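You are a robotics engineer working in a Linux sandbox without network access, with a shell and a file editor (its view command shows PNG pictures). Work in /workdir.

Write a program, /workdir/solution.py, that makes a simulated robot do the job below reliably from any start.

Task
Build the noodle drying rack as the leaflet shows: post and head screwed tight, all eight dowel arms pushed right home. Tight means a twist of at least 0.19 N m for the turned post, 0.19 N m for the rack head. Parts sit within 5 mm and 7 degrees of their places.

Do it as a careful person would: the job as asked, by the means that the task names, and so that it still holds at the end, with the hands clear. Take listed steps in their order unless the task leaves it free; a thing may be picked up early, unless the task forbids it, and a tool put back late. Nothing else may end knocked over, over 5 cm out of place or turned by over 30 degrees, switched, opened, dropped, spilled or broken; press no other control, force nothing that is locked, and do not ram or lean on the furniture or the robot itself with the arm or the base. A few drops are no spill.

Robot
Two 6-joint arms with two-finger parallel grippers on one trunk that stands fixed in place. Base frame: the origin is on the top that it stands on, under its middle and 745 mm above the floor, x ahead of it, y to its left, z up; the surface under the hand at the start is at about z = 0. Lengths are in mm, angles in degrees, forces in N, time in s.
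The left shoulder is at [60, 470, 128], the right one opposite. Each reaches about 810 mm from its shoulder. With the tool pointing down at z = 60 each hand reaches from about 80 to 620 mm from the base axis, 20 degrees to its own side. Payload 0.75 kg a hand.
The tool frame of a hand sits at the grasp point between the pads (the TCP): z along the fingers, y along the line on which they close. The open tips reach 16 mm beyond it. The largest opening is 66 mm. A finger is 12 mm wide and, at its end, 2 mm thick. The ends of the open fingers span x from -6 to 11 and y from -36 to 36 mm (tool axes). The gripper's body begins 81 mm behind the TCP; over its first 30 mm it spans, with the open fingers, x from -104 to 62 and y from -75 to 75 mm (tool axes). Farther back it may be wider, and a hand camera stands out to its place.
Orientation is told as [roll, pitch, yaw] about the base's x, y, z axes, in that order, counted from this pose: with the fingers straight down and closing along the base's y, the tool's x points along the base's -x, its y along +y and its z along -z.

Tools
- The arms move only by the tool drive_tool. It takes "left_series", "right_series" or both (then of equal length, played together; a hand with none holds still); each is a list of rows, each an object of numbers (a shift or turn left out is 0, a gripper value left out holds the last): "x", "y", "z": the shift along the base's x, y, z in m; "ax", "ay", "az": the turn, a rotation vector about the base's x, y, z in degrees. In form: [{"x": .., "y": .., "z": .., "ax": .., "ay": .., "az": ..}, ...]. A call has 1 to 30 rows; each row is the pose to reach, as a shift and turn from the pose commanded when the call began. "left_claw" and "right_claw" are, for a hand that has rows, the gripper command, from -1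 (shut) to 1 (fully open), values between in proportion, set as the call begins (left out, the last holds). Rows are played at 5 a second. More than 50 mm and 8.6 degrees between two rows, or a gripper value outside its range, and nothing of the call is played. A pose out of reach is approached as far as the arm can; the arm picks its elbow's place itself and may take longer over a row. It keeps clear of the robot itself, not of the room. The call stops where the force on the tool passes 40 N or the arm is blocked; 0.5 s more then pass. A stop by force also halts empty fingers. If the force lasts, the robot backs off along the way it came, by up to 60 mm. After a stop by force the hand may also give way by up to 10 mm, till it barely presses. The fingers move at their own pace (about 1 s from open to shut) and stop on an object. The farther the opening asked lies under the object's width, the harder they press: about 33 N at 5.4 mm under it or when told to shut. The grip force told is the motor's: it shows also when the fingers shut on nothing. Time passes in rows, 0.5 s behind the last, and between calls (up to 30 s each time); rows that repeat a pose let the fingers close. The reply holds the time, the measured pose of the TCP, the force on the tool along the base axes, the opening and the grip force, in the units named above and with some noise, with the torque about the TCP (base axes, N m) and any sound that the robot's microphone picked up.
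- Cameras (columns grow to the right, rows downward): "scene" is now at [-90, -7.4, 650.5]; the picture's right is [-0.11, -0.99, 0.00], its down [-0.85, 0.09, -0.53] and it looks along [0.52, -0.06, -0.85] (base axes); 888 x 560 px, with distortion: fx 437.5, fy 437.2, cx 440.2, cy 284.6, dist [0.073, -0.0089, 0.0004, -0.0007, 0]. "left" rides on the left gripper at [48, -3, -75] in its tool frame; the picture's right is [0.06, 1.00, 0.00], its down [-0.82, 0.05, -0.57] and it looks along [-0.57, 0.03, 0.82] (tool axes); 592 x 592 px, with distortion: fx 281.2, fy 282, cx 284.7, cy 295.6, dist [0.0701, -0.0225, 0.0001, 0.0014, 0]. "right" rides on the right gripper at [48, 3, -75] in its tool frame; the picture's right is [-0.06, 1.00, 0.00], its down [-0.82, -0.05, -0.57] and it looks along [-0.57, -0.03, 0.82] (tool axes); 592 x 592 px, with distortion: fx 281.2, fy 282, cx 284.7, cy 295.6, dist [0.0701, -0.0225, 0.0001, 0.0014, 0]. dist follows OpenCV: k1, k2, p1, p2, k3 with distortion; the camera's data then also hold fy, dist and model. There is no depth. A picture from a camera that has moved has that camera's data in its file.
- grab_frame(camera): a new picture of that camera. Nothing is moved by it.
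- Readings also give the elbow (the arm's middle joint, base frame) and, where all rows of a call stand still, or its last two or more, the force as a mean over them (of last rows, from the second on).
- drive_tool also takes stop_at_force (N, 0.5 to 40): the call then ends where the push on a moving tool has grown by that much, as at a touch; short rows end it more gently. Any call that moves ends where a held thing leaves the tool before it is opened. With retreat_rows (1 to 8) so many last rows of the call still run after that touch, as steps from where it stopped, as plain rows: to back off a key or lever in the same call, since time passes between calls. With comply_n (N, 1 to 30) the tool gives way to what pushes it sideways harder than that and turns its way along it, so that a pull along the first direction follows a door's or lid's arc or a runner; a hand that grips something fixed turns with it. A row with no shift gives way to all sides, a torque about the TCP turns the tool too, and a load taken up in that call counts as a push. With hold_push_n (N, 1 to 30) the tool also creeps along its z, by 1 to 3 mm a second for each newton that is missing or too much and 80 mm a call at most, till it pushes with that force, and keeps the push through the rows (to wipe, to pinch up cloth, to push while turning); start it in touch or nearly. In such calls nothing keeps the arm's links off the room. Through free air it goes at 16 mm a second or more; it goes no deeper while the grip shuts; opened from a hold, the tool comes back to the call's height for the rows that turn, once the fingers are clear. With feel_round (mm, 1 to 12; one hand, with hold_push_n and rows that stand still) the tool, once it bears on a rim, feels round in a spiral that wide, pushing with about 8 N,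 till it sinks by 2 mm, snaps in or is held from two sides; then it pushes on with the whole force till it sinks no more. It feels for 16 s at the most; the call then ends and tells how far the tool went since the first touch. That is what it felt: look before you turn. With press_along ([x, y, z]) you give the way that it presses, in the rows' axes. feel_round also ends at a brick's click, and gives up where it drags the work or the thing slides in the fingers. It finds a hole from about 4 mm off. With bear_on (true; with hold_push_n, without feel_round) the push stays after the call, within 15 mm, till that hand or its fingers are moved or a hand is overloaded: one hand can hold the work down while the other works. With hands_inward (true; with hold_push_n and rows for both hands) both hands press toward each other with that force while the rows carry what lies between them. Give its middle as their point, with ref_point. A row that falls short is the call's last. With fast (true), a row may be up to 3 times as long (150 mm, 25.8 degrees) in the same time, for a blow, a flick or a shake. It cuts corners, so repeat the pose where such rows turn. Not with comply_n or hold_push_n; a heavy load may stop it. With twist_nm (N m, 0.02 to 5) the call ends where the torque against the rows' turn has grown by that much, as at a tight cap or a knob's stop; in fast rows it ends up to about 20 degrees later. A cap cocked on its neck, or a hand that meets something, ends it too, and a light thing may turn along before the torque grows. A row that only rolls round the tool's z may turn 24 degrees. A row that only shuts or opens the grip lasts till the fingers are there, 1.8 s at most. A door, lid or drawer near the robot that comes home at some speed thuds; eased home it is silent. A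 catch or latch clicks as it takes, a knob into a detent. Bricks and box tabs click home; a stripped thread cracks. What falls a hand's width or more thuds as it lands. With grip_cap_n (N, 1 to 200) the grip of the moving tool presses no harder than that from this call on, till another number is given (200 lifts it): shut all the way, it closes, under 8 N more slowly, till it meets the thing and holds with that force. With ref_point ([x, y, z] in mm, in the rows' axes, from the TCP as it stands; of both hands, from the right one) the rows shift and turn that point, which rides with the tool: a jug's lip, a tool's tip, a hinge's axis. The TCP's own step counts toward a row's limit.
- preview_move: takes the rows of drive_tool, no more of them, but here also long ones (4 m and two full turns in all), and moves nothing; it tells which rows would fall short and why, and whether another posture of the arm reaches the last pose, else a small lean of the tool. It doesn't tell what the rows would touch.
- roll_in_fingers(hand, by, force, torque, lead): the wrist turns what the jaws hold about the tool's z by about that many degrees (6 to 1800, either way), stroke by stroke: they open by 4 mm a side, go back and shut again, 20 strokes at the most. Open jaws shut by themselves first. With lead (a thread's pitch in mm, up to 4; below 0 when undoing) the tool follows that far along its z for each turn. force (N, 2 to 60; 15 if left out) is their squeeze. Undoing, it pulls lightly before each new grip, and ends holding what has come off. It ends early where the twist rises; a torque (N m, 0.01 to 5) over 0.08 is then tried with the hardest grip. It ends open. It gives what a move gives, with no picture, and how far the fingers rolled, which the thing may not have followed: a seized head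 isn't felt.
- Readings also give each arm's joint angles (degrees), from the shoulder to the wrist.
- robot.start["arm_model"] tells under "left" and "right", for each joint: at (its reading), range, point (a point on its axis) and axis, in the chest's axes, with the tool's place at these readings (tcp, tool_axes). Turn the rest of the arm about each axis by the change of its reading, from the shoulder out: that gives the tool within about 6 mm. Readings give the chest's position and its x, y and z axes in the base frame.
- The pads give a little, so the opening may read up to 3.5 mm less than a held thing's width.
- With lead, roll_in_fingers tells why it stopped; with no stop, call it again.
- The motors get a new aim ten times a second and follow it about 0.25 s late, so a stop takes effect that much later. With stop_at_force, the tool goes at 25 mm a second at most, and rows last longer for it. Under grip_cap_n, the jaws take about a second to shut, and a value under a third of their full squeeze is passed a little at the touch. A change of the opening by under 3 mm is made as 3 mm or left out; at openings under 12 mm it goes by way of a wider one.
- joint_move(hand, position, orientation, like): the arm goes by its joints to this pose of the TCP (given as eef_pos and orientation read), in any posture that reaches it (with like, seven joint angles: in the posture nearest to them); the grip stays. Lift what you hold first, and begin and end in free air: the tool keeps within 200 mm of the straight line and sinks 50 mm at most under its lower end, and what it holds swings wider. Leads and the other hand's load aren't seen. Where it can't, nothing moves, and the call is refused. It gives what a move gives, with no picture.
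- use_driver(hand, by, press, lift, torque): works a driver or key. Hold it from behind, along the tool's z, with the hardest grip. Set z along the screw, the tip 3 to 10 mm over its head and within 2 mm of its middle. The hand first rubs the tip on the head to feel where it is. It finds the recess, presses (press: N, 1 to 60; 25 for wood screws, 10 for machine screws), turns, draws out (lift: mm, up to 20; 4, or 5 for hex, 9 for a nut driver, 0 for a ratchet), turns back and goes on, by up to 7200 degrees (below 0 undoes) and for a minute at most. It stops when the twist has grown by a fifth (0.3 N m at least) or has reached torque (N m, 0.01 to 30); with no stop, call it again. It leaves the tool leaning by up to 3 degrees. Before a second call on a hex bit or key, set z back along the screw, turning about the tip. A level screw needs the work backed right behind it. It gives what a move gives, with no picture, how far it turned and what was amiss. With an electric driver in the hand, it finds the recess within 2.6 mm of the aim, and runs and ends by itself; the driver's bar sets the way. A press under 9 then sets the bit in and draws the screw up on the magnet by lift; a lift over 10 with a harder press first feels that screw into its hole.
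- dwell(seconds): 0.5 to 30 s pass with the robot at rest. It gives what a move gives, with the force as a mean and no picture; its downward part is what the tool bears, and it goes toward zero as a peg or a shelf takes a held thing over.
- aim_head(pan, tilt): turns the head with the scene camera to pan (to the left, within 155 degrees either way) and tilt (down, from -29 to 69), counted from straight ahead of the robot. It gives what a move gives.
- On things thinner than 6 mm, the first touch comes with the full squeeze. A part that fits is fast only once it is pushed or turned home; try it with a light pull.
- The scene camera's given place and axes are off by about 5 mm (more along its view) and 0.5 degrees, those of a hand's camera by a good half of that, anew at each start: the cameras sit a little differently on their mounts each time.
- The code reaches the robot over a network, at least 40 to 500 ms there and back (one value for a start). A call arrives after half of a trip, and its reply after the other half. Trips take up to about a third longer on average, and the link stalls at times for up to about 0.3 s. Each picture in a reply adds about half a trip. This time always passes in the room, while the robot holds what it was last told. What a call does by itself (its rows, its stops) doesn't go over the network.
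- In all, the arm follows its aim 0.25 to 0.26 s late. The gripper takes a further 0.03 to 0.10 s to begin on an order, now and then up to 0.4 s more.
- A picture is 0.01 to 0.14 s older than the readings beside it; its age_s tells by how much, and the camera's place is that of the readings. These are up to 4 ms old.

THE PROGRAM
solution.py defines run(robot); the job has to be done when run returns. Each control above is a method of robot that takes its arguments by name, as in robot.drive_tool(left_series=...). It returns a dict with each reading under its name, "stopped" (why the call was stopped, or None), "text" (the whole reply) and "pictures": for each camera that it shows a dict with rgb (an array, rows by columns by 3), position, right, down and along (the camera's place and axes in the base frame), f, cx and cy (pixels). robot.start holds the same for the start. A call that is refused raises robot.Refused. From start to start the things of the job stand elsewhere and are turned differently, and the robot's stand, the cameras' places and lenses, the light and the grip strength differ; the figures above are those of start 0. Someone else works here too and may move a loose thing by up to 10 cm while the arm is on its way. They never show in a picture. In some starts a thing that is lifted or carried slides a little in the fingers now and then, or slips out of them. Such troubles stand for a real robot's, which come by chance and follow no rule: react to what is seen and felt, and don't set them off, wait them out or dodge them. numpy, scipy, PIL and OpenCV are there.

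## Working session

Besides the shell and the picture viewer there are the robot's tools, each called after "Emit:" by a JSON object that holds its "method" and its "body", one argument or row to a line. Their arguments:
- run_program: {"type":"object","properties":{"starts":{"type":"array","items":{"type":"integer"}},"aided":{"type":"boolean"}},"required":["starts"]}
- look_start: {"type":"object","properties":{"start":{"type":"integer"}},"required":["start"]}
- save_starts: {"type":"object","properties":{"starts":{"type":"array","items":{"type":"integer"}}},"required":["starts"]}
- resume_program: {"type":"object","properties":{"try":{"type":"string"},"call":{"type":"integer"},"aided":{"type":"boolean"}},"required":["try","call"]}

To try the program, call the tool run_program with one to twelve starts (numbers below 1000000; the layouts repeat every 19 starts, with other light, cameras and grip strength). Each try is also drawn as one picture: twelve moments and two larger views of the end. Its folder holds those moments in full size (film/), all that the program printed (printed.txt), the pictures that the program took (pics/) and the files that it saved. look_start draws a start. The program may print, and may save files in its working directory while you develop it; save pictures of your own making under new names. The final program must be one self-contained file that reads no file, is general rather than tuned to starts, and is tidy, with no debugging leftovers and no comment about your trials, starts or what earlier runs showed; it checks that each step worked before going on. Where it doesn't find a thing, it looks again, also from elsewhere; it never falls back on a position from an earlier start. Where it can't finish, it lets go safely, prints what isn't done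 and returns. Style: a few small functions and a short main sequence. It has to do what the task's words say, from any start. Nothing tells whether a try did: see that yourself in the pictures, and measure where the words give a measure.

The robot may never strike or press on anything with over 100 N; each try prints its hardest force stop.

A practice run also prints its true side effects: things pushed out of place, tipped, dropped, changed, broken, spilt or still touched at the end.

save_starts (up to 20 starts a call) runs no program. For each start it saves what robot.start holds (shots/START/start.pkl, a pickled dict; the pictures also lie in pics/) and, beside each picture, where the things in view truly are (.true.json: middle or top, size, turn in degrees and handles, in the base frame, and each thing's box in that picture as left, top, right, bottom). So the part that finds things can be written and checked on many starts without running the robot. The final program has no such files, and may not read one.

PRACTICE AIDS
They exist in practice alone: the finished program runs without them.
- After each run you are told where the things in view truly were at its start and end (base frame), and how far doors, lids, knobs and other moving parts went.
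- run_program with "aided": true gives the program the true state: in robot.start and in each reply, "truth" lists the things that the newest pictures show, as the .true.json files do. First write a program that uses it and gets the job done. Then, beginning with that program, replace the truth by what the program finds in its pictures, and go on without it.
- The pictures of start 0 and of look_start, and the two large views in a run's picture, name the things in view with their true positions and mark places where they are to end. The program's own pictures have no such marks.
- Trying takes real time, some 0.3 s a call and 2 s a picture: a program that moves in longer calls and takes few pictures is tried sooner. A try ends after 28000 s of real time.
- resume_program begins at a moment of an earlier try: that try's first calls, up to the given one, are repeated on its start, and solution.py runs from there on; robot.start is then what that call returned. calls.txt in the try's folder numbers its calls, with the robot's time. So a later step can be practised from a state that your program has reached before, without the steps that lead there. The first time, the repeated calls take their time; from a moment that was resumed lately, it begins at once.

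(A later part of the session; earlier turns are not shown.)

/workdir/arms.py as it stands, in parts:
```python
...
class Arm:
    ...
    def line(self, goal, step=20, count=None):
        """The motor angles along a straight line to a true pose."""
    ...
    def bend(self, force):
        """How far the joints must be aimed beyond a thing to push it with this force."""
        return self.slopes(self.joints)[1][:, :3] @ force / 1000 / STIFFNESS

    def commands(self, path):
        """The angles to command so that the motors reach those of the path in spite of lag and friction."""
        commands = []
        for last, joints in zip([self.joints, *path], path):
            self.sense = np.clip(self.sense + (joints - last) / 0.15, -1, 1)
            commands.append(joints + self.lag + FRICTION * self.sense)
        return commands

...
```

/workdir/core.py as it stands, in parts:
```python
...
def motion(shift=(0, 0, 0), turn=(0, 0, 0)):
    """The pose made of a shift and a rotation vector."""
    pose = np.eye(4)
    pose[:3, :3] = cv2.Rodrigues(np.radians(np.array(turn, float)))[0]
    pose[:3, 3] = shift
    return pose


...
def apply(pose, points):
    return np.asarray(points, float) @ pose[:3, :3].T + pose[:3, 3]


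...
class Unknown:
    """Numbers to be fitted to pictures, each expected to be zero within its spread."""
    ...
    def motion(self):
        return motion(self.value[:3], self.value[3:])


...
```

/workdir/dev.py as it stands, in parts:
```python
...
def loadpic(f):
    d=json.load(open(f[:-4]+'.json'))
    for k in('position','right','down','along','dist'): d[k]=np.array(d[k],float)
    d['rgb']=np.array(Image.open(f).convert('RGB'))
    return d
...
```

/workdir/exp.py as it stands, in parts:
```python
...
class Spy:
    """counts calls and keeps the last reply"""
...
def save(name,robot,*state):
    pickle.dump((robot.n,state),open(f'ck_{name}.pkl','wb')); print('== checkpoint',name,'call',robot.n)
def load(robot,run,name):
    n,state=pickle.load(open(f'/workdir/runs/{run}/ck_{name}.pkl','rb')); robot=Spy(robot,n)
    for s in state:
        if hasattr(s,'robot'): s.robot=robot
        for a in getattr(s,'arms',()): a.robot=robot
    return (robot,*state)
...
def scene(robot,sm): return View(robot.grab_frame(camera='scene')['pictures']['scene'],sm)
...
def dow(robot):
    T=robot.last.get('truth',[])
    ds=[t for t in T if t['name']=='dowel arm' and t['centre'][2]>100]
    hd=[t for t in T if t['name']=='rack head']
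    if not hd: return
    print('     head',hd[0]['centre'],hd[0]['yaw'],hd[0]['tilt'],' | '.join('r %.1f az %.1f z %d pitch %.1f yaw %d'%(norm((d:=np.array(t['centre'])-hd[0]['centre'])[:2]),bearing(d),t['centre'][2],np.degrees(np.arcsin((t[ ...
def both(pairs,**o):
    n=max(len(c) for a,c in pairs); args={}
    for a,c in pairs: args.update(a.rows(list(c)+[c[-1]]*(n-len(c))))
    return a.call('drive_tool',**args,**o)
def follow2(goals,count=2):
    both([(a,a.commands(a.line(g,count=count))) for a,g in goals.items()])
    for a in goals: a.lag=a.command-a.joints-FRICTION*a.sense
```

View /workdir/v/a.png

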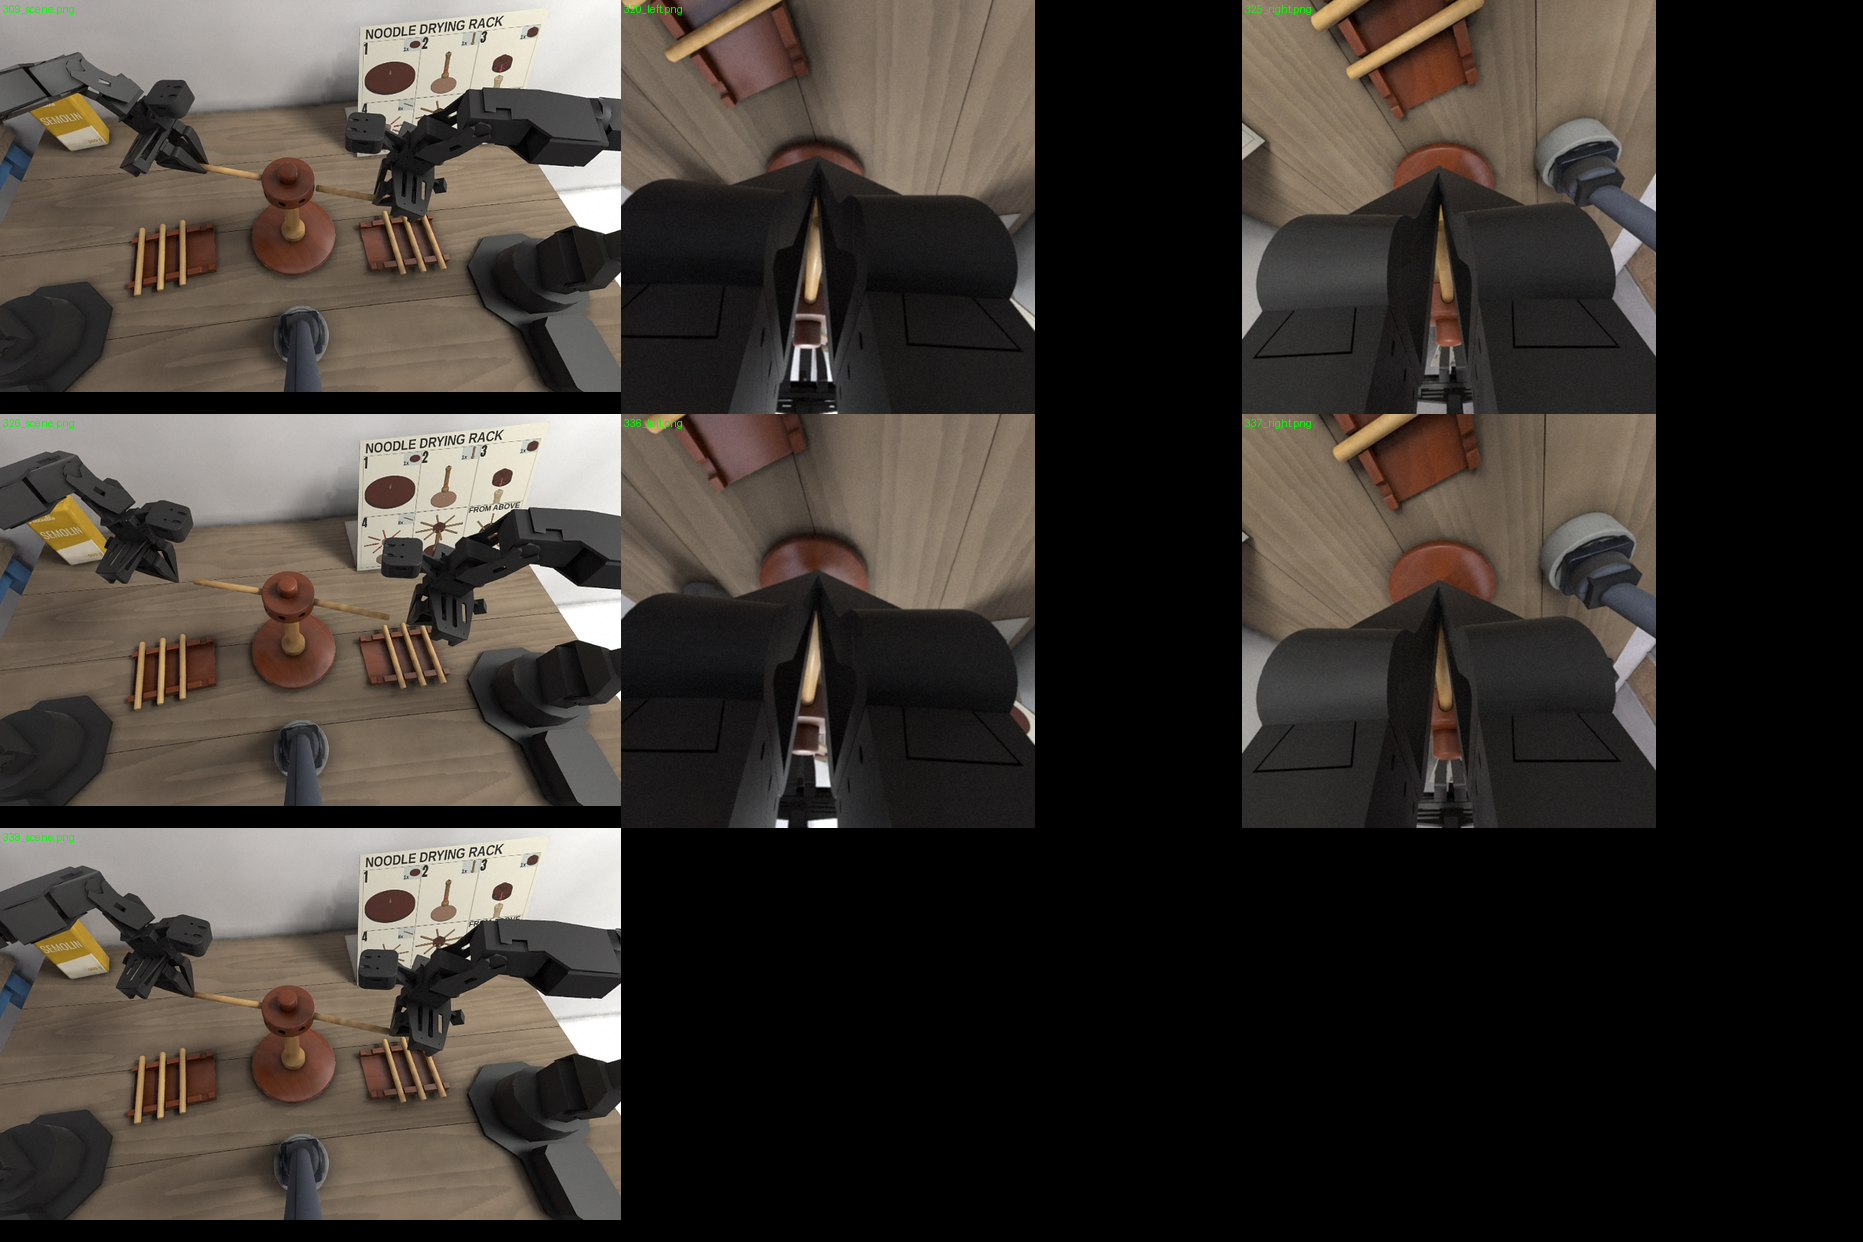

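```bash
cd /workdir; python - <<'E'
import pickle,numpy as np
np.set_printoptions(suppress=True,precision=2,linewidth=200)
log=pickle.load(open('runs/020_start0/log.pkl','rb'))
for s in(1,-1):
    D=np.array([l[1] for l in log if l[0]==s])[5:-1];T=np.array([l[2] for l in log if l[0]==s])[5:-1]
    print(np.c_[D,T])
    print([np.polyfit(D[:,j],T[:,j],1) for j in range(6)])
E
tail -5 runs/020_start0/calls.txt | cut -c1-600
```

```text
[[ 0.06 -0.27 -0.81 -0.17  0.22 -0.02  0.21  0.67  2.75 -0.32  1.23 -0.01]
 [ 0.14 -0.45 -0.59 -0.23 -0.28  0.29  0.38  0.41  2.78 -0.24  1.73 -0.06]
 [ 0.25 -0.31 -0.81 -0.06 -0.06  0.33  0.16 -0.07  1.34 -0.21  1.25  0.  ]
 [ 0.1  -0.01 -1.15  0.08  0.13  0.15  0.76  0.38  2.81 -0.06  2.03  0.  ]
 [ 0.33 -0.01 -1.19 -0.03  0.24  0.37  0.32  0.39  2.58 -0.4   1.55 -0.04]
 [ 0.23 -0.26 -0.82 -0.12  0.14  0.16  0.46  0.58  2.88 -0.17  1.39 -0.01]
 [ 1.66 -0.19 -0.96  0.92 -0.21 -0.29 -1.8  -0.12  3.14 -1.41  2.04  0.  ]
 [ 2.89 -0.13 -0.95  1.98 -0.35 -0.38 -3.29 -0.89  1.62 -2.24  1.8  -0.03]
 [ 4.26 -0.08 -0.99  2.67 -0.52 -0.05 -4.86 -1.76  2.04 -3.17  2.4   0.01]
 [ 5.42 -0.22 -0.96  3.53 -0.66 -0.36 -6.73 -1.82  1.59 -4.16  2.28 -0.04]
 [ 6.65 -0.26 -0.99  4.36 -0.72 -0.4  -8.62 -2.51  0.31 -4.97  1.78 -0.02]]
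[array([-1.36,  0.63]), array([-0.59, -0.55]), array([0.41, 2.55]), array([-1.06, -0.33]), array([-0.72,  1.63]), array([-0.  , -0.02])]
[[-0.08  0.07 -1.42  0.26  0.45  2.13 -0.21  0.54  2.76 -0.1   1.7   0.  ]
 [-0.07 -0.22 -1.22  0.4   0.6   2.24  0.31  0.8   2.76  0.11  1.27  0.04]
 [ 0.06 -0.27 -1.18  0.37  0.45  2.27 -0.2   0.85  2.52 -0.2   1.22 -0.02]
 [ 0.12 -0.34 -1.13  0.07  0.17  2.28  0.13  0.91  2.99 -0.04  1.55  0.01]
 [-0.03 -0.25 -1.01 -0.08  0.16  2.3   0.01  0.79  2.79  0.05  1.53  0.04]
 [-0.16 -0.22 -1.06  0.11 -0.02  2.28  0.13  0.45  3.05  0.06  1.93 -0.01]
 [-0.24 -0.09 -1.33  0.17 -0.57  2.28  0.04 -1.33  4.29  0.01  3.3   0.04]
 [-0.2  -0.06 -1.45  0.08 -0.98  2.47  0.36 -1.59  2.68  0.13  3.04  0.03]
 [-0.18 -0.01 -1.59  0.01 -1.36  2.53  0.31 -2.29  3.21  0.07  3.78 -0.  ]
 [-0.24  0.1  -1.79  0.04 -1.65  2.38  0.12 -2.73  4.14  0.17  4.71  0.03]
 [-0.28  0.11 -1.93  0.08 -2.13  2.26 -0.09 -2.47  7.38 -0.06  6.11  0.01]]
[array([-0.33,  0.04]), array([-7.41, -1.36]), array([-3.42, -1.2 ]), array([-0.31,  0.06]), array([-1.64,  2.01]), array([0.  , 0.01])]
291 513.3 s grab_frame
292 513.5 s grab_frame
293 514.7 s drive_tool
294 515.7 s drive_tool
295 517.0 s drive_tool
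```

```bash
cd /workdir; cat > t_leaf.py <<'E'
from dev import *
d=loadpic('runs/019_start0/pics/339_right.png')
K=np.array([[d['f'],0,d['cx']],[0,d['fy'],d['cy']],[0,0,1]])
S=4;K2=K.copy();K2[:2]*=S
m=cv2.initUndistortRectifyMap(K,d['dist'],None,K2,(592*S,592*S),cv2.CV_32FC1)
im=cv2.remap(d['rgb'],*m,cv2.INTER_CUBIC)
im=im[100:1100,250:1150]
Image.fromarray(im).save('v/a.png')
f=im.astype(np.float32); g=cv2.GaussianBlur(f.mean(2),(0,0),2)
n,lab,st,c=cv2.connectedComponentsWithStats((g<135).astype(np.uint8))
k=lab[480,420]; print(st[k]); mask=(lab==k).astype(np.uint8)
disc=cv2.morphologyEx(mask,cv2.MORPH_OPEN,cv2.getStructuringElement(cv2.MORPH_ELLIPSE,(91,91)))
cn=max(cv2.findContours(mask,cv2.RETR_EXTERNAL,cv2.CHAIN_APPROX_NONE)[0],key=len)[:,0].astype(float)
dc=max(cv2.findContours(disc,cv2.RETR_EXTERNAL,cv2.CHAIN_APPROX_NONE)[0],key=len)[:,0].astype(float)
from scipy.optimize import least_squares
from scipy.spatial import cKDTree
rim=dc[cKDTree(cn).query(dc)[0]<1]
c0=dc.mean(0); ang=np.arctan2(*(cn-c0).T[::-1]); r=np.linalg.norm(cn-c0,axis=1)
ends=[]; rr=r.copy()
for i in range(8):
    j=rr.argmax(); ends.append(cn[j]); rr[np.abs((ang-ang[j]+np.pi)%(2*np.pi)-np.pi)<.3]=0
ends=np.array(sorted(ends,key=lambda p:np.arctan2(*(p-c0)[::-1])))
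a=np.arange(8)*np.pi/4
H=cv2.findHomography(ends,np.c_[np.cos(a),np.sin(a)]*170)[0]
w=cv2.perspectiveTransform(cn[None],H)[0]; wr=cv2.perspectiveTransform(rim[None],H)[0]
print('foot',np.percentile(np.linalg.norm(wr-wr.mean(0),axis=1),[10,50,90]))
R=np.linalg.norm(w,axis=1); A=np.arctan2(w[:,1],w[:,0])
for x in a:
    u=w@[np.cos(x),np.sin(x)]; v=w@[-np.sin(x),np.cos(x)]; s=(u>120)&(u<150)&(abs(v)<20); mid=(v[s].max()+v[s].min())/2
    print('width %.1f'%(v[s][v[s]>mid].mean()-v[s][v[s]<mid].mean()),'end %.1f'%u[(abs(v-mid)<3)&(u>100)].mean())
E
python t_leaf.py
```

```text
[    66     57    690    794 167024]
foot [89.4647022  93.52739931 96.22614059]
width 13.0 end 168.6
width 13.0 end 168.8
width 11.7 end 171.3
width 12.3 end 171.2
width 12.6 end 168.4
width 12.0 end 168.5
width 11.1 end 171.4
width 12.1 end 170.8
```

```bash
cd /workdir; cat >> t_leaf.py <<'E'
for it in range(4):
    w=cv2.perspectiveTransform(cn[None],H)[0]; E=[]
    for x in a:
        e=np.array([np.cos(x),np.sin(x)]); n=np.array([-e[1],e[0]]); u=w@e; v=w@n; s=(u>145)&(u<160)&(abs(v)<20); mid=(v[s].max()+v[s].min())/2
        E.append(e*u[(abs(v-mid)<3)&(u>100)].mean()+n*mid)
    H=cv2.findHomography(np.array(E),np.c_[np.cos(a),np.sin(a)]*170)[0]@H
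w=cv2.perspectiveTransform(cn[None],H)[0]; R=np.linalg.norm(w,axis=1); A=np.degrees(np.arctan2(w[:,1],w[:,0]))
print([round(R[abs((A-x-22.5+180)%360-180)<10].mean(),1) for x in np.degrees(a)], np.linalg.norm(E,axis=1))
T=np.array([[2.5,0,500],[0,2.5,500],[0,0,1]])@H
Image.fromarray(cv2.warpPerspective(im,T,(1000,1000))).save('v/a.png')
E
python t_leaf.py | tail -2
```

```text
[np.float64(93.2), np.float64(93.2), np.float64(93.3), np.float64(93.2), np.float64(93.2), np.float64(93.4), np.float64(93.3), np.float64(93.3)] [170.03285233 169.9836034  170.01771872 170.11080503 169.86710806
 169.88907501 170.31550301 169.78167001]
```

```bash
cd /workdir; cat > solution.py <<'E'
import sys; sys.path.insert(0,'/workdir')
from exp import *
def run(robot):
    robot=Spy(robot)
    scene(robot,Unknown([1]*6))
    r=robot.drive_tool(left_series=[dict(x=.008,y=.012)]*2,right_series=[dict(x=-.005,y=-.014)]*2); dow(robot); print(r['text'])
    r=robot.drive_tool(left_series=[dict(x=0)],right_series=[dict(x=0)],left_claw=0,right_claw=0); dow(robot); print(r['text'])
    robot.dwell(seconds=2); dow(robot)
E
```

```text
(no output)
```

Emit:
{"method": "resume_program", "body": {
  "try": "018_start0",
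  "call": 276,
  "aided": true
}}

```text
start 0: the program ran to its end; ended at 502 s after 4 calls; force stops 0; side effects: none; picture: runs/021_start0/film.png
truly, at the start (base frame, mm): noodle rack foot middle [260.0, 13.0, 20.0], turned 165.0 degrees; dowel arm middle [190.0, 326.0, 20.0], turned 6.0 degrees; dowel arm middle [195.0, 283.0, 20.0], turned 6.0 degrees; dowel arm middle [200.0, 241.0, 20.0], turned 6.0 degrees; dowel arm middle [205.0, 196.0, 20.0], turned 6.0 degrees; dowel arm middle [168.0, -180.0, 20.0], turned 1.0 degrees; dowel arm middle [169.0, -223.0, 20.0], turned 1.0 degrees; dowel arm middle [170.0, -266.0, 20.0], turned 1.0 degrees; dowel arm middle [171.0, -309.0, 20.0], turned 1.0 degrees; turned post middle [453.0, 318.0, 23.0], turned 85.0 degrees; rack head middle [327.0, -314.0, 28.0], turned -118.0 degrees; rack leaflet middle [524.0, -404.0, 133.0], turned -90.0 degrees; dowel rest middle [170.0, -246.0, 10.0], turned -89.0 degrees; dowel rest middle [198.0, 261.0, 10.0], turned -84.0 degrees
truly, at the end (base frame, mm): noodle rack foot middle [207.0, -6.0, 20.0], turned -142.0 degrees; dowel arm middle [191.0, 325.0, 20.0], turned 6.0 degrees; dowel arm middle [195.0, 282.0, 20.0], turned 6.0 degrees; dowel arm middle [200.0, 239.0, 20.0], turned 6.0 degrees; dowel arm middle [228.0, 90.0, 214.0], turned -101.0 degrees; dowel arm middle [180.0, -101.0, 214.0], turned 74.0 degrees; dowel arm middle [169.0, -222.0, 20.0], turned 1.0 degrees; dowel arm middle [170.0, -265.0, 20.0], turned 1.0 degrees; dowel arm middle [171.0, -308.0, 20.0], turned 1.0 degrees; turned post middle [207.0, -6.0, 121.0], turned -146.0 degrees; rack head middle [207.0, -6.0, 229.0], turned 75.0 degrees; dowel rest middle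 [170.0, -244.0, 10.0], turned -89.0 degrees; dowel rest middle [197.0, 260.0, 10.0], turned -84.0 degrees
     head [207.0, -6.0, 229.0] 75.0 0 r 98.4 az 72.9 z 221 pitch 2.8 yaw -108 | r 97.5 az -105.5 z 219 pitch 1.6 yaw 74
time_s: 497.8
left_eef_pos: [242.0, 102.5, 233.1]
left_orientation: [-3.6, -40.1, -108.9]
left_wrist_force: [5.6, 4.4, -1.0]
left_torque: [0.08, -0.36, 0.45]
left_width: 10.6
left_grip_force: 32.6
left_joint angles: [46.7, -2.4, 0.0, 100.9, 39.7, 69.2, -74.1]
left_elbow: [92.1, 435.9, 430.1]
right_eef_pos: [176.8, -116.9, 223.7]
right_orientation: [1.2, -20.5, 72.9]
right_wrist_force: [0.8, 5.8, 2.1]
right_torque: [-0.4, 0.08, 0.15]
right_width: 10.3
right_grip_force: 33.6
right_joint angles: [70.6, -10.6, 0.0, 105.0, 2.2, 65.2, -3.1]
right_elbow: [61.1, -467.0, 434.0]
left joints allow a turn about the tool's z of: [100.0, -250.0]
right joints allow a turn about the tool's z of: [170.0, -170.0]
chest position: [0.1, -0.1, 128.1]
chest axes: [[1.0, 0.0, 0.0], [0.0, 1.0, 0.0], [0.0, 0.0, 1.0]]
head pan, tilt: [-6.1, 58.3]
     head [207.0, -6.0, 229.0] 75.0 0 r 98.3 az 77.7 z 214 pitch 3.2 yaw -101 | r 98.8 az -105.9 z 214 pitch 3.2 yaw 74
time_s: 499.4
left_eef_pos: [223.1, 93.6, 235.2]
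left_orientation: [-3.6, -41.0, -112.2]
left_wrist_force: [0.1, 0.0, -2.9]
left_mean force: [1.31, 1.6, -2.57]
left_torque: [-0.08, -0.25, 0.2]
left_width: 32.6
left_grip_force: 0.0
left_joint angles: [49.2, -2.4, 0.0, 100.9, 40.7, 69.5, -75.1]
left_elbow: [90.7, 434.0, 430.1]
right_eef_pos: [176.9, -117.1, 223.6]
right_orientation: [1.1, -20.5, 73.1]
right_wrist_force: [0.3, 1.5, 1.5]
right_mean force: [0.39, 0.91, 1.22]
right_torque: [-0.17, 0.16, 0.0]
right_width: 33.4
right_grip_force: 0.2
right_joint angles: [70.6, -10.7, 0.0, 105.1, 2.2, 65.2, -3.3]
right_elbow: [61.1, -467.0, 434.0]
left joints allow a turn about the tool's z of: [100.0, -250.0]
right joints allow a turn about the tool's z of: [170.0, -170.0]
chest position: [0.1, -0.1, 128.1]
chest axes: [[1.0, 0.0, 0.0], [0.0, 1.0, 0.0], [0.0, 0.0, 1.0]]
head pan, tilt: [-6.1, 58.3]
     head [207.0, -6.0, 229.0] 75.0 0 r 98.3 az 77.7 z 214 pitch 3.2 yaw -101 | r 98.8 az -105.9 z 214 pitch 3.2 yaw 74
```

```bash
cd /workdir; cat >> t_leaf.py <<'E'
W=cv2.warpPerspective(im,T,(1000,1000)).astype(float)
from scipy.ndimage import map_coordinates as mc
P=[]
for x in a:
    r=np.arange(30,185,.25); P.append(np.mean([mc(W[...,1],[500+2.5*(r*np.sin(x)+o*np.cos(x)),500+2.5*(r*np.cos(x)-o*np.sin(x))],order=1) for o in(-2,0,2)],0))
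P=np.mean(P,0); print([(q,round(p)) for q,p in zip(r[::2].tolist(),P[::2]) if 40<q<52 or 164<q<176])
Q=[]
for x in a+np.pi/8:
    Q.append(mc(W[...,1],[500+2.5*r*np.sin(x),500+2.5*r*np.cos(x)],order=1))
Q=np.mean(Q,0); print([(q,round(p)) for q,p in zip(r[::2].tolist(),Q[::2]) if 40<q<50 or 88<q<99])
E
python t_leaf.py | tail -2
```

```text
[(40.5, 53), (41.0, 53), (41.5, 52), (42.0, 52), (42.5, 53), (43.0, 57), (43.5, 63), (44.0, 71), (44.5, 82), (45.0, 92), (45.5, 101), (46.0, 109), (46.5, 114), (47.0, 117), (47.5, 119), (48.0, 119), (48.5, 119), (49.0, 119), (49.5, 118), (50.0, 118), (50.5, 117), (51.0, 117), (51.5, 117), (164.5, 117), (165.0, 116), (165.5, 114), (166.0, 111), (166.5, 106), (167.0, 99), (167.5, 93), (168.0, 89), (168.5, 91), (169.0, 98), (169.5, 110), (170.0, 128), (170.5, 148), (171.0, 166), (171.5, 181), (172.0, 192), (172.5, 200), (173.0, 204), (173.5, 206), (174.0, 207), (174.5, 207), (175.0, 207), (175.5, 207)]
[(40.5, 55), (41.0, 55), (41.5, 54), (42.0, 53), (42.5, 52), (43.0, 51), (43.5, 50), (44.0, 49), (44.5, 49), (45.0, 49), (45.5, 49), (46.0, 50), (46.5, 51), (47.0, 51), (47.5, 51), (48.0, 52), (48.5, 52), (49.0, 51), (49.5, 51), (88.5, 52), (89.0, 51), (89.5, 50), (90.0, 50), (90.5, 51), (91.0, 56), (91.5, 64), (92.0, 77), (92.5, 95), (93.0, 116), (93.5, 139), (94.0, 161), (94.5, 180), (95.0, 194), (95.5, 203), (96.0, 208), (96.5, 211), (97.0, 212), (97.5, 211), (98.0, 210), (98.5, 210)]
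```

```bash
cd /workdir; sed -i 's/^STIFFNESS = .*/STIFFNESS = np.array([1.3, 5.5, 4.0, 1.05, 1.6, 0.17])/' arms.py; cat > solution.py <<'E'
import sys; sys.path.insert(0,'/workdir')
from exp import *
def run(robot):
    robot,L,R,sm,parts,hL,hR,ML,MR=load(robot,'020_start0','behind')
    held={L:hL,R:hR}; M={L:ML,R:MR}; K=M
    tip=lambda a: apply(held[a],Z*150)
    at=lambda a: apply(inv(M[a])@a.pose,tip(a))
    goal=lambda a,s,dn=0: M[a]@motion([dn,0,s-150])@inv(held[a])
    def rep(t):
        print(t,*[f"{a.name} tip {at(a)} F {M[a][:3,:3].T@a.force}" for a in K],[l for l in robot.last['text'].split('\n') if not l.startswith(('left','right','time_s','chest','head pan','stopped','truth'))])
        dow(robot)
    for s in(2,8,13,17):
        follow2({a:goal(a,s,7) for a in K}); rep(s)
    for s,dn in((22,7),(25,7),(26,4),(26,1),(26,-1)):
        both([(a,a.commands(a.line(goal(a,s,dn),count=2))) for a in K]); rep(s)
    for F in(3,6,9,12,15,18,21,24,27,30,33):
        r=both([(a,a.commands(a.line(goal(a,26,-1),count=2)+a.bend(M[a][:3,2]*F))) for a in K]); rep(f'F{F}')
        if r['stopped']: break
    else:
        for F in (20,10,0): both([(a,a.commands(a.line(goal(a,24,-1),count=2)+a.bend(M[a][:3,2]*F))) for a in K]); rep(f'F{F}')
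    both([(a,a.commands(a.line(goal(a,5,-1),count=4))) for a in K]); rep('off')
E
```

```text
(no output)
```

Emit:
{"method": "resume_program", "body": {
  "try": "020_start0",
  "call": 280,
  "aided": true
}}

```text
start 0: the program ran to its end; ended at 525 s after 20 calls; force stops 1, the hardest at 40 N; side effects: none; picture: runs/022_start0/film.png
truly, at the start (base frame, mm): noodle rack foot middle [260.0, 13.0, 20.0], turned 165.0 degrees; dowel arm middle [190.0, 326.0, 20.0], turned 6.0 degrees; dowel arm middle [195.0, 283.0, 20.0], turned 6.0 degrees; dowel arm middle [200.0, 241.0, 20.0], turned 6.0 degrees; dowel arm middle [205.0, 196.0, 20.0], turned 6.0 degrees; dowel arm middle [168.0, -180.0, 20.0], turned 1.0 degrees; dowel arm middle [169.0, -223.0, 20.0], turned 1.0 degrees; dowel arm middle [170.0, -266.0, 20.0], turned 1.0 degrees; dowel arm middle [171.0, -309.0, 20.0], turned 1.0 degrees; turned post middle [453.0, 318.0, 23.0], turned 85.0 degrees; rack head middle [327.0, -314.0, 28.0], turned -118.0 degrees; rack leaflet middle [524.0, -404.0, 133.0], turned -90.0 degrees; dowel rest middle [170.0, -246.0, 10.0], turned -89.0 degrees; dowel rest middle [198.0, 261.0, 10.0], turned -84.0 degrees
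truly, at the end (base frame, mm): noodle rack foot middle [217.0, 0.0, 20.0], turned -147.0 degrees; dowel arm middle [191.0, 325.0, 20.0], turned 6.0 degrees; dowel arm middle [195.0, 282.0, 20.0], turned 6.0 degrees; dowel arm middle [200.0, 239.0, 20.0], turned 6.0 degrees; dowel arm middle [253.0, 91.0, 214.0], turned -112.0 degrees; dowel arm middle [185.0, -93.0, 215.0], turned 71.0 degrees; dowel arm middle [169.0, -222.0, 20.0], turned 1.0 degrees; dowel arm middle [170.0, -265.0, 20.0], turned 1.0 degrees; dowel arm middle [171.0, -308.0, 20.0], turned 1.0 degrees; turned post middle [217.0, 0.0, 121.0], turned -151.0 degrees; rack head middle [217.0, 0.0, 229.0], turned 70.0 degrees; dowel rest middle [170.0, -244.0, 10.0], turned -89.0 degrees; dowel rest middle [197.0, 260.0, 10.0], turned -84.0 degrees; rack leaflet middle [524.0, -404.0, 133.0], turned -90.0 degrees
r 98.4 az -109.0 z 217 pitch 1.3 yaw 72
F6 left tip [ 0.9  2.8 24.5] F [  5.5  -8.3 -11.4] right tip [ 2.2 -0.8 25.2] F [  5.    1.7 -15.2] []
     head [217.0, -2.0, 229.0] 70.0 0 r 98.1 az 69.7 z 216 pitch 2.0 yaw -111 | r 98.4 az -109.0 z 217 pitch 0.9 yaw 72
F9 left tip [ 0.8  3.2 24.3] F [  4.5  -5.6 -13.3] right tip [ 2.  -0.4 25.3] F [  3.6   0.7 -17.7] []
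     head [217.0, -2.0, 229.0] 70.0 0 r 98.1 az 69.7 z 216 pitch 2.0 yaw -111 | r 98.4 az -109.0 z 217 pitch 0.9 yaw 72
F12 left tip [ 0.5  3.1 24.1] F [  4.   -5.4 -17.7] right tip [ 1.5 -0.2 25.7] F [  1.6  -1.  -20.9] []
     head [217.0, -2.0, 229.0] 70.0 0 r 98.1 az 69.7 z 216 pitch 2.0 yaw -111 | r 97.4 az -109.2 z 217 pitch 0.9 yaw 72
F15 left tip [ 0.1  3.8 24. ] F [  0.1  -2.5 -19.6] right tip [-0.5  0.2 25.6] F [ -0.1   0.6 -21.3] []
     head [217.0, -1.0, 229.0] 70.0 0 r 97.5 az 69.0 z 216 pitch 2.0 yaw -111 | r 98.4 az -109.0 z 218 pitch 0.5 yaw 72
F18 left tip [-0.1  4.8 23.9] F [  0.4  -2.7 -22.5] right tip [-0.7  0.3 25.8] F [  4.1  -0.6 -30.3] []
     head [216.0, -1.0, 229.0] 70.0 0 r 97.9 az 68.4 z 216 pitch 1.6 yaw -112 | r 98.0 az -108.4 z 218 pitch 0.5 yaw 72
F21 left tip [-0.6  5.7 23.2] F [  2.1  -3.7 -26.7] right tip [-0.9  0.8 26.5] F [  6.5   0.7 -35.9] []
     head [216.0, 0.0, 229.0] 69.0 0 r 97.9 az 68.4 z 216 pitch 1.6 yaw -112 | r 98.4 az -109.0 z 218 pitch 0.5 yaw 72
F24 left tip [ 1.4  6.2 23.1] F [  3.4  -6.7 -30.9] right tip [-1.4  1.4 26.7] F [  4.2   2.1 -36.4] []
     head [216.0, 0.0, 229.0] 69.0 0 r 98.2 az 67.9 z 215 pitch 2.0 yaw -112 | r 98.4 az -109.0 z 218 pitch 0.1 yaw 72
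F27 left tip [ 1.   6.6 22.9] F [  4.9  -3.4 -32.8] right tip [-1.6  1.3 26.9] F [  2.5   1.8 -38.2] []
     head [216.0, 0.0, 229.0] 69.0 0 r 98.2 az 67.9 z 215 pitch 2.0 yaw -112 | r 98.4 az -109.0 z 218 pitch 0.5 yaw 72
   ! stopped in row 2 (right hand): the force on the tool passed its limit at 40 N (the readings are from after the stop); the commanded pose is now the measured one
F30 left tip [ 1.3  7.6 22.4] F [ 2.1 -2.6 -1.2] right tip [-2.1  1.3 27. ] F [-1.7  1.2  2.6] ['stops so far: 1, the hardest at 40 N']
     head [217.0, 0.0, 229.0] 70.0 0 r 97.9 az 68.4 z 215 pitch 2.0 yaw -112 | r 98.4 az -109.0 z 218 pitch 0.9 yaw 71
off left tip [0.2 1.1 5. ] F [-0.8  8.   4.4] right tip [-3.4 -0.7  6.1] F [-2.1  0.1  7.7] ['stops so far: 1, the hardest at 40 N']
     head [217.0, 0.0, 229.0] 70.0 0 r 97.9 az 68.4 z 214 pitch 3.2 yaw -112 | r 98.4 az -109.0 z 215 pitch 3.2 yaw 71
```

```bash
cd /workdir; cat runs/022_start0/printed.txt
```

```text
2 left tip [5.  0.1 0.8] F [-4.8  0.9  0. ] right tip [ 4.7 -0.9  3.8] F [-4.5 -0.7  0.2] []
     head [216.0, -4.0, 229.0] 70.0 0 r 100.9 az 70.3 z 213 pitch 3.9 yaw -110 | r 98.4 az -109.0 z 214 pitch 3.2 yaw 71
8 left tip [ 9.7 -0.4  8. ] F [ 3.1 -5.4 -4.5] right tip [10.9  0.   8. ] F [ 3.9  0.6 -6.6] []
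     head [216.0, -4.0, 229.0] 70.0 0 r 100.9 az 70.3 z 213 pitch 3.9 yaw -110 | r 98.4 az -109.0 z 214 pitch 3.2 yaw 71
13 left tip [ 7.4  0.1 11.5] F [ 2.7 -6.7 -3.9] right tip [ 6.7 -0.7 13.5] F [ 4.9  0.1 -6.3] []
     head [216.0, -4.0, 229.0] 70.0 0 r 100.9 az 70.3 z 213 pitch 3.9 yaw -110 | r 98.4 az -109.0 z 214 pitch 3.2 yaw 71
17 left tip [ 6.9 -0.1 17. ] F [ 2.9 -5.9 -3.6] right tip [ 8.4  1.1 15.6] F [ 2.7 -0.4 -7.4] []
     head [216.0, -4.0, 229.0] 70.0 0 r 100.9 az 70.3 z 213 pitch 3.9 yaw -110 | r 98.4 az -109.0 z 214 pitch 3.2 yaw 71
22 left tip [ 6.4 -0.5 22. ] F [ 1.7 -6.2 -3.9] right tip [ 6.8  1.6 22.3] F [ 3.  -0.8 -7.3] []
     head [216.0, -4.0, 229.0] 70.0 0 r 100.9 az 70.3 z 213 pitch 3.9 yaw -110 | r 98.4 az -109.0 z 214 pitch 3.2 yaw 71
25 left tip [ 8.   1.3 22.8] F [ 2.3 -7.4 -5.3] right tip [ 7.   1.1 23.6] F [  3.2   0.3 -13.4] []
     head [216.0, -3.0, 229.0] 70.0 0 r 101.2 az 69.8 z 214 pitch 3.6 yaw -110 | r 98.4 az -109.0 z 214 pitch 3.2 yaw 71
26 left tip [ 4.4  2.2 24.4] F [ 4.2 -7.3 -4.8] right tip [ 5.5  0.1 24.4] F [  4.6  -0.2 -11.8] []
     head [217.0, -2.0, 229.0] 70.0 0 r 98.1 az 69.7 z 214 pitch 3.9 yaw -110 | r 98.4 az -109.0 z 215 pitch 2.8 yaw 72
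26 left tip [ 2.   2.  24.9] F [ 4.5 -6.5 -5.6] right tip [ 3.5  0.3 24.7] F [ 4.9  1.5 -9. ] []
     head [217.0, -2.0, 229.0] 70.0 0 r 98.1 az 69.7 z 215 pitch 2.8 yaw -110 | r 98.4 az -109.0 z 216 pitch 1.6 yaw 72
26 left tip [ 1.2  2.1 24.9] F [ 5.4 -7.  -6.4] right tip [ 2.3  0.1 24.6] F [  5.9  -0.2 -10.4] []
     head [217.0, -2.0, 229.0] 70.0 0 r 98.1 az 69.7 z 215 pitch 2.4 yaw -110 | r 98.4 az -109.0 z 217 pitch 1.3 yaw 72
F3 left tip [ 1.3  3.1 24.7] F [ 4.  -6.2 -8.4] right tip [ 2.5 -0.5 24.9] F [  1.5   1.6 -11.2] []
     head [217.0, -2.0, 229.0] 70.0 0 r 98.1 az 69.7 z 215 pitch 2.4 yaw -110 | r 98.4 az -109.0 z 217 pitch 1.3 yaw 72
F6 left tip [ 0.9  2.8 24.5] F [  5.5  -8.3 -11.4] right tip [ 2.2 -0.8 25.2] F [  5.    1.7 -15.2] []
     head [217.0, -2.0, 229.0] 70.0 0 r 98.1 az 69.7 z 216 pitch 2.0 yaw -111 | r 98.4 az -109.0 z 217 pitch 0.9 yaw 72
F9 left tip [ 0.8  3.2 24.3] F [  4.5  -5.6 -13.3] right tip [ 2.  -0.4 25.3] F [  3.6   0.7 -17.7] []
     head [217.0, -2.0, 229.0] 70.0 0 r 98.1 az 69.7 z 216 pitch 2.0 yaw -111 | r 98.4 az -109.0 z 217 pitch 0.9 yaw 72
F12 left tip [ 0.5  3.1 24.1] F [  4.   -5.4 -17.7] right tip [ 1.5 -0.2 25.7] F [  1.6  -1.  -20.9] []
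     head [217.0, -2.0, 229.0] 70.0 0 r 98.1 az 69.7 z 216 pitch 2.0 yaw -111 | r 97.4 az -109.2 z 217 pitch 0.9 yaw 72
F15 left tip [ 0.1  3.8 24. ] F [  0.1  -2.5 -19.6] right tip [-0.5  0.2 25.6] F [ -0.1   0.6 -21.3] []
     head [217.0, -1.0, 229.0] 70.0 0 r 97.5 az 69.0 z 216 pitch 2.0 yaw -111 | r 98.4 az -109.0 z 218 pitch 0.5 yaw 72
F18 left tip [-0.1  4.8 23.9] F [  0.4  -2.7 -22.5] right tip [-0.7  0.3 25.8] F [  4.1  -0.6 -30.3] []
     head [216.0, -1.0, 229.0] 70.0 0 r 97.9 az 68.4 z 216 pitch 1.6 yaw -112 | r 98.0 az -108.4 z 218 pitch 0.5 yaw 72
F21 left tip [-0.6  5.7 23.2] F [  2.1  -3.7 -26.7] right tip [-0.9  0.8 26.5] F [  6.5   0.7 -35.9] []
     head [216.0, 0.0, 229.0] 69.0 0 r 97.9 az 68.4 z 216 pitch 1.6 yaw -112 | r 98.4 az -109.0 z 218 pitch 0.5 yaw 72
F24 left tip [ 1.4  6.2 23.1] F [  3.4  -6.7 -30.9] right tip [-1.4  1.4 26.7] F [  4.2   2.1 -36.4] []
     head [216.0, 0.0, 229.0] 69.0 0 r 98.2 az 67.9 z 215 pitch 2.0 yaw -112 | r 98.4 az -109.0 z 218 pitch 0.1 yaw 72
F27 left tip [ 1.   6.6 22.9] F [  4.9  -3.4 -32.8] right tip [-1.6  1.3 26.9] F [  2.5   1.8 -38.2] []
     head [216.0, 0.0, 229.0] 69.0 0 r 98.2 az 67.9 z 215 pitch 2.0 yaw -112 | r 98.4 az -109.0 z 218 pitch 0.5 yaw 72
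   ! stopped in row 2 (right hand): the force on the tool passed its limit at 40 N (the readings are from after the stop); the commanded pose is now the measured one
F30 left tip [ 1.3  7.6 22.4] F [ 2.1 -2.6 -1.2] right tip [-2.1  1.3 27. ] F [-1.7  1.2  2.6] ['stops so far: 1, the hardest at 40 N']
     head [217.0, 0.0, 229.0] 70.0 0 r 97.9 az 68.4 z 215 pitch 2.0 yaw -112 | r 98.4 az -109.0 z 218 pitch 0.9 yaw 71
off left tip [0.2 1.1 5. ] F [-0.8  8.   4.4] right tip [-3.4 -0.7  6.1] F [-2.1  0.1  7.7] ['stops so far: 1, the hardest at 40 N']
     head [217.0, 0.0, 229.0] 70.0 0 r 97.9 az 68.4 z 214 pitch 3.2 yaw -112 | r 98.4 az -109.0 z 215 pitch 3.2 yaw 71
```

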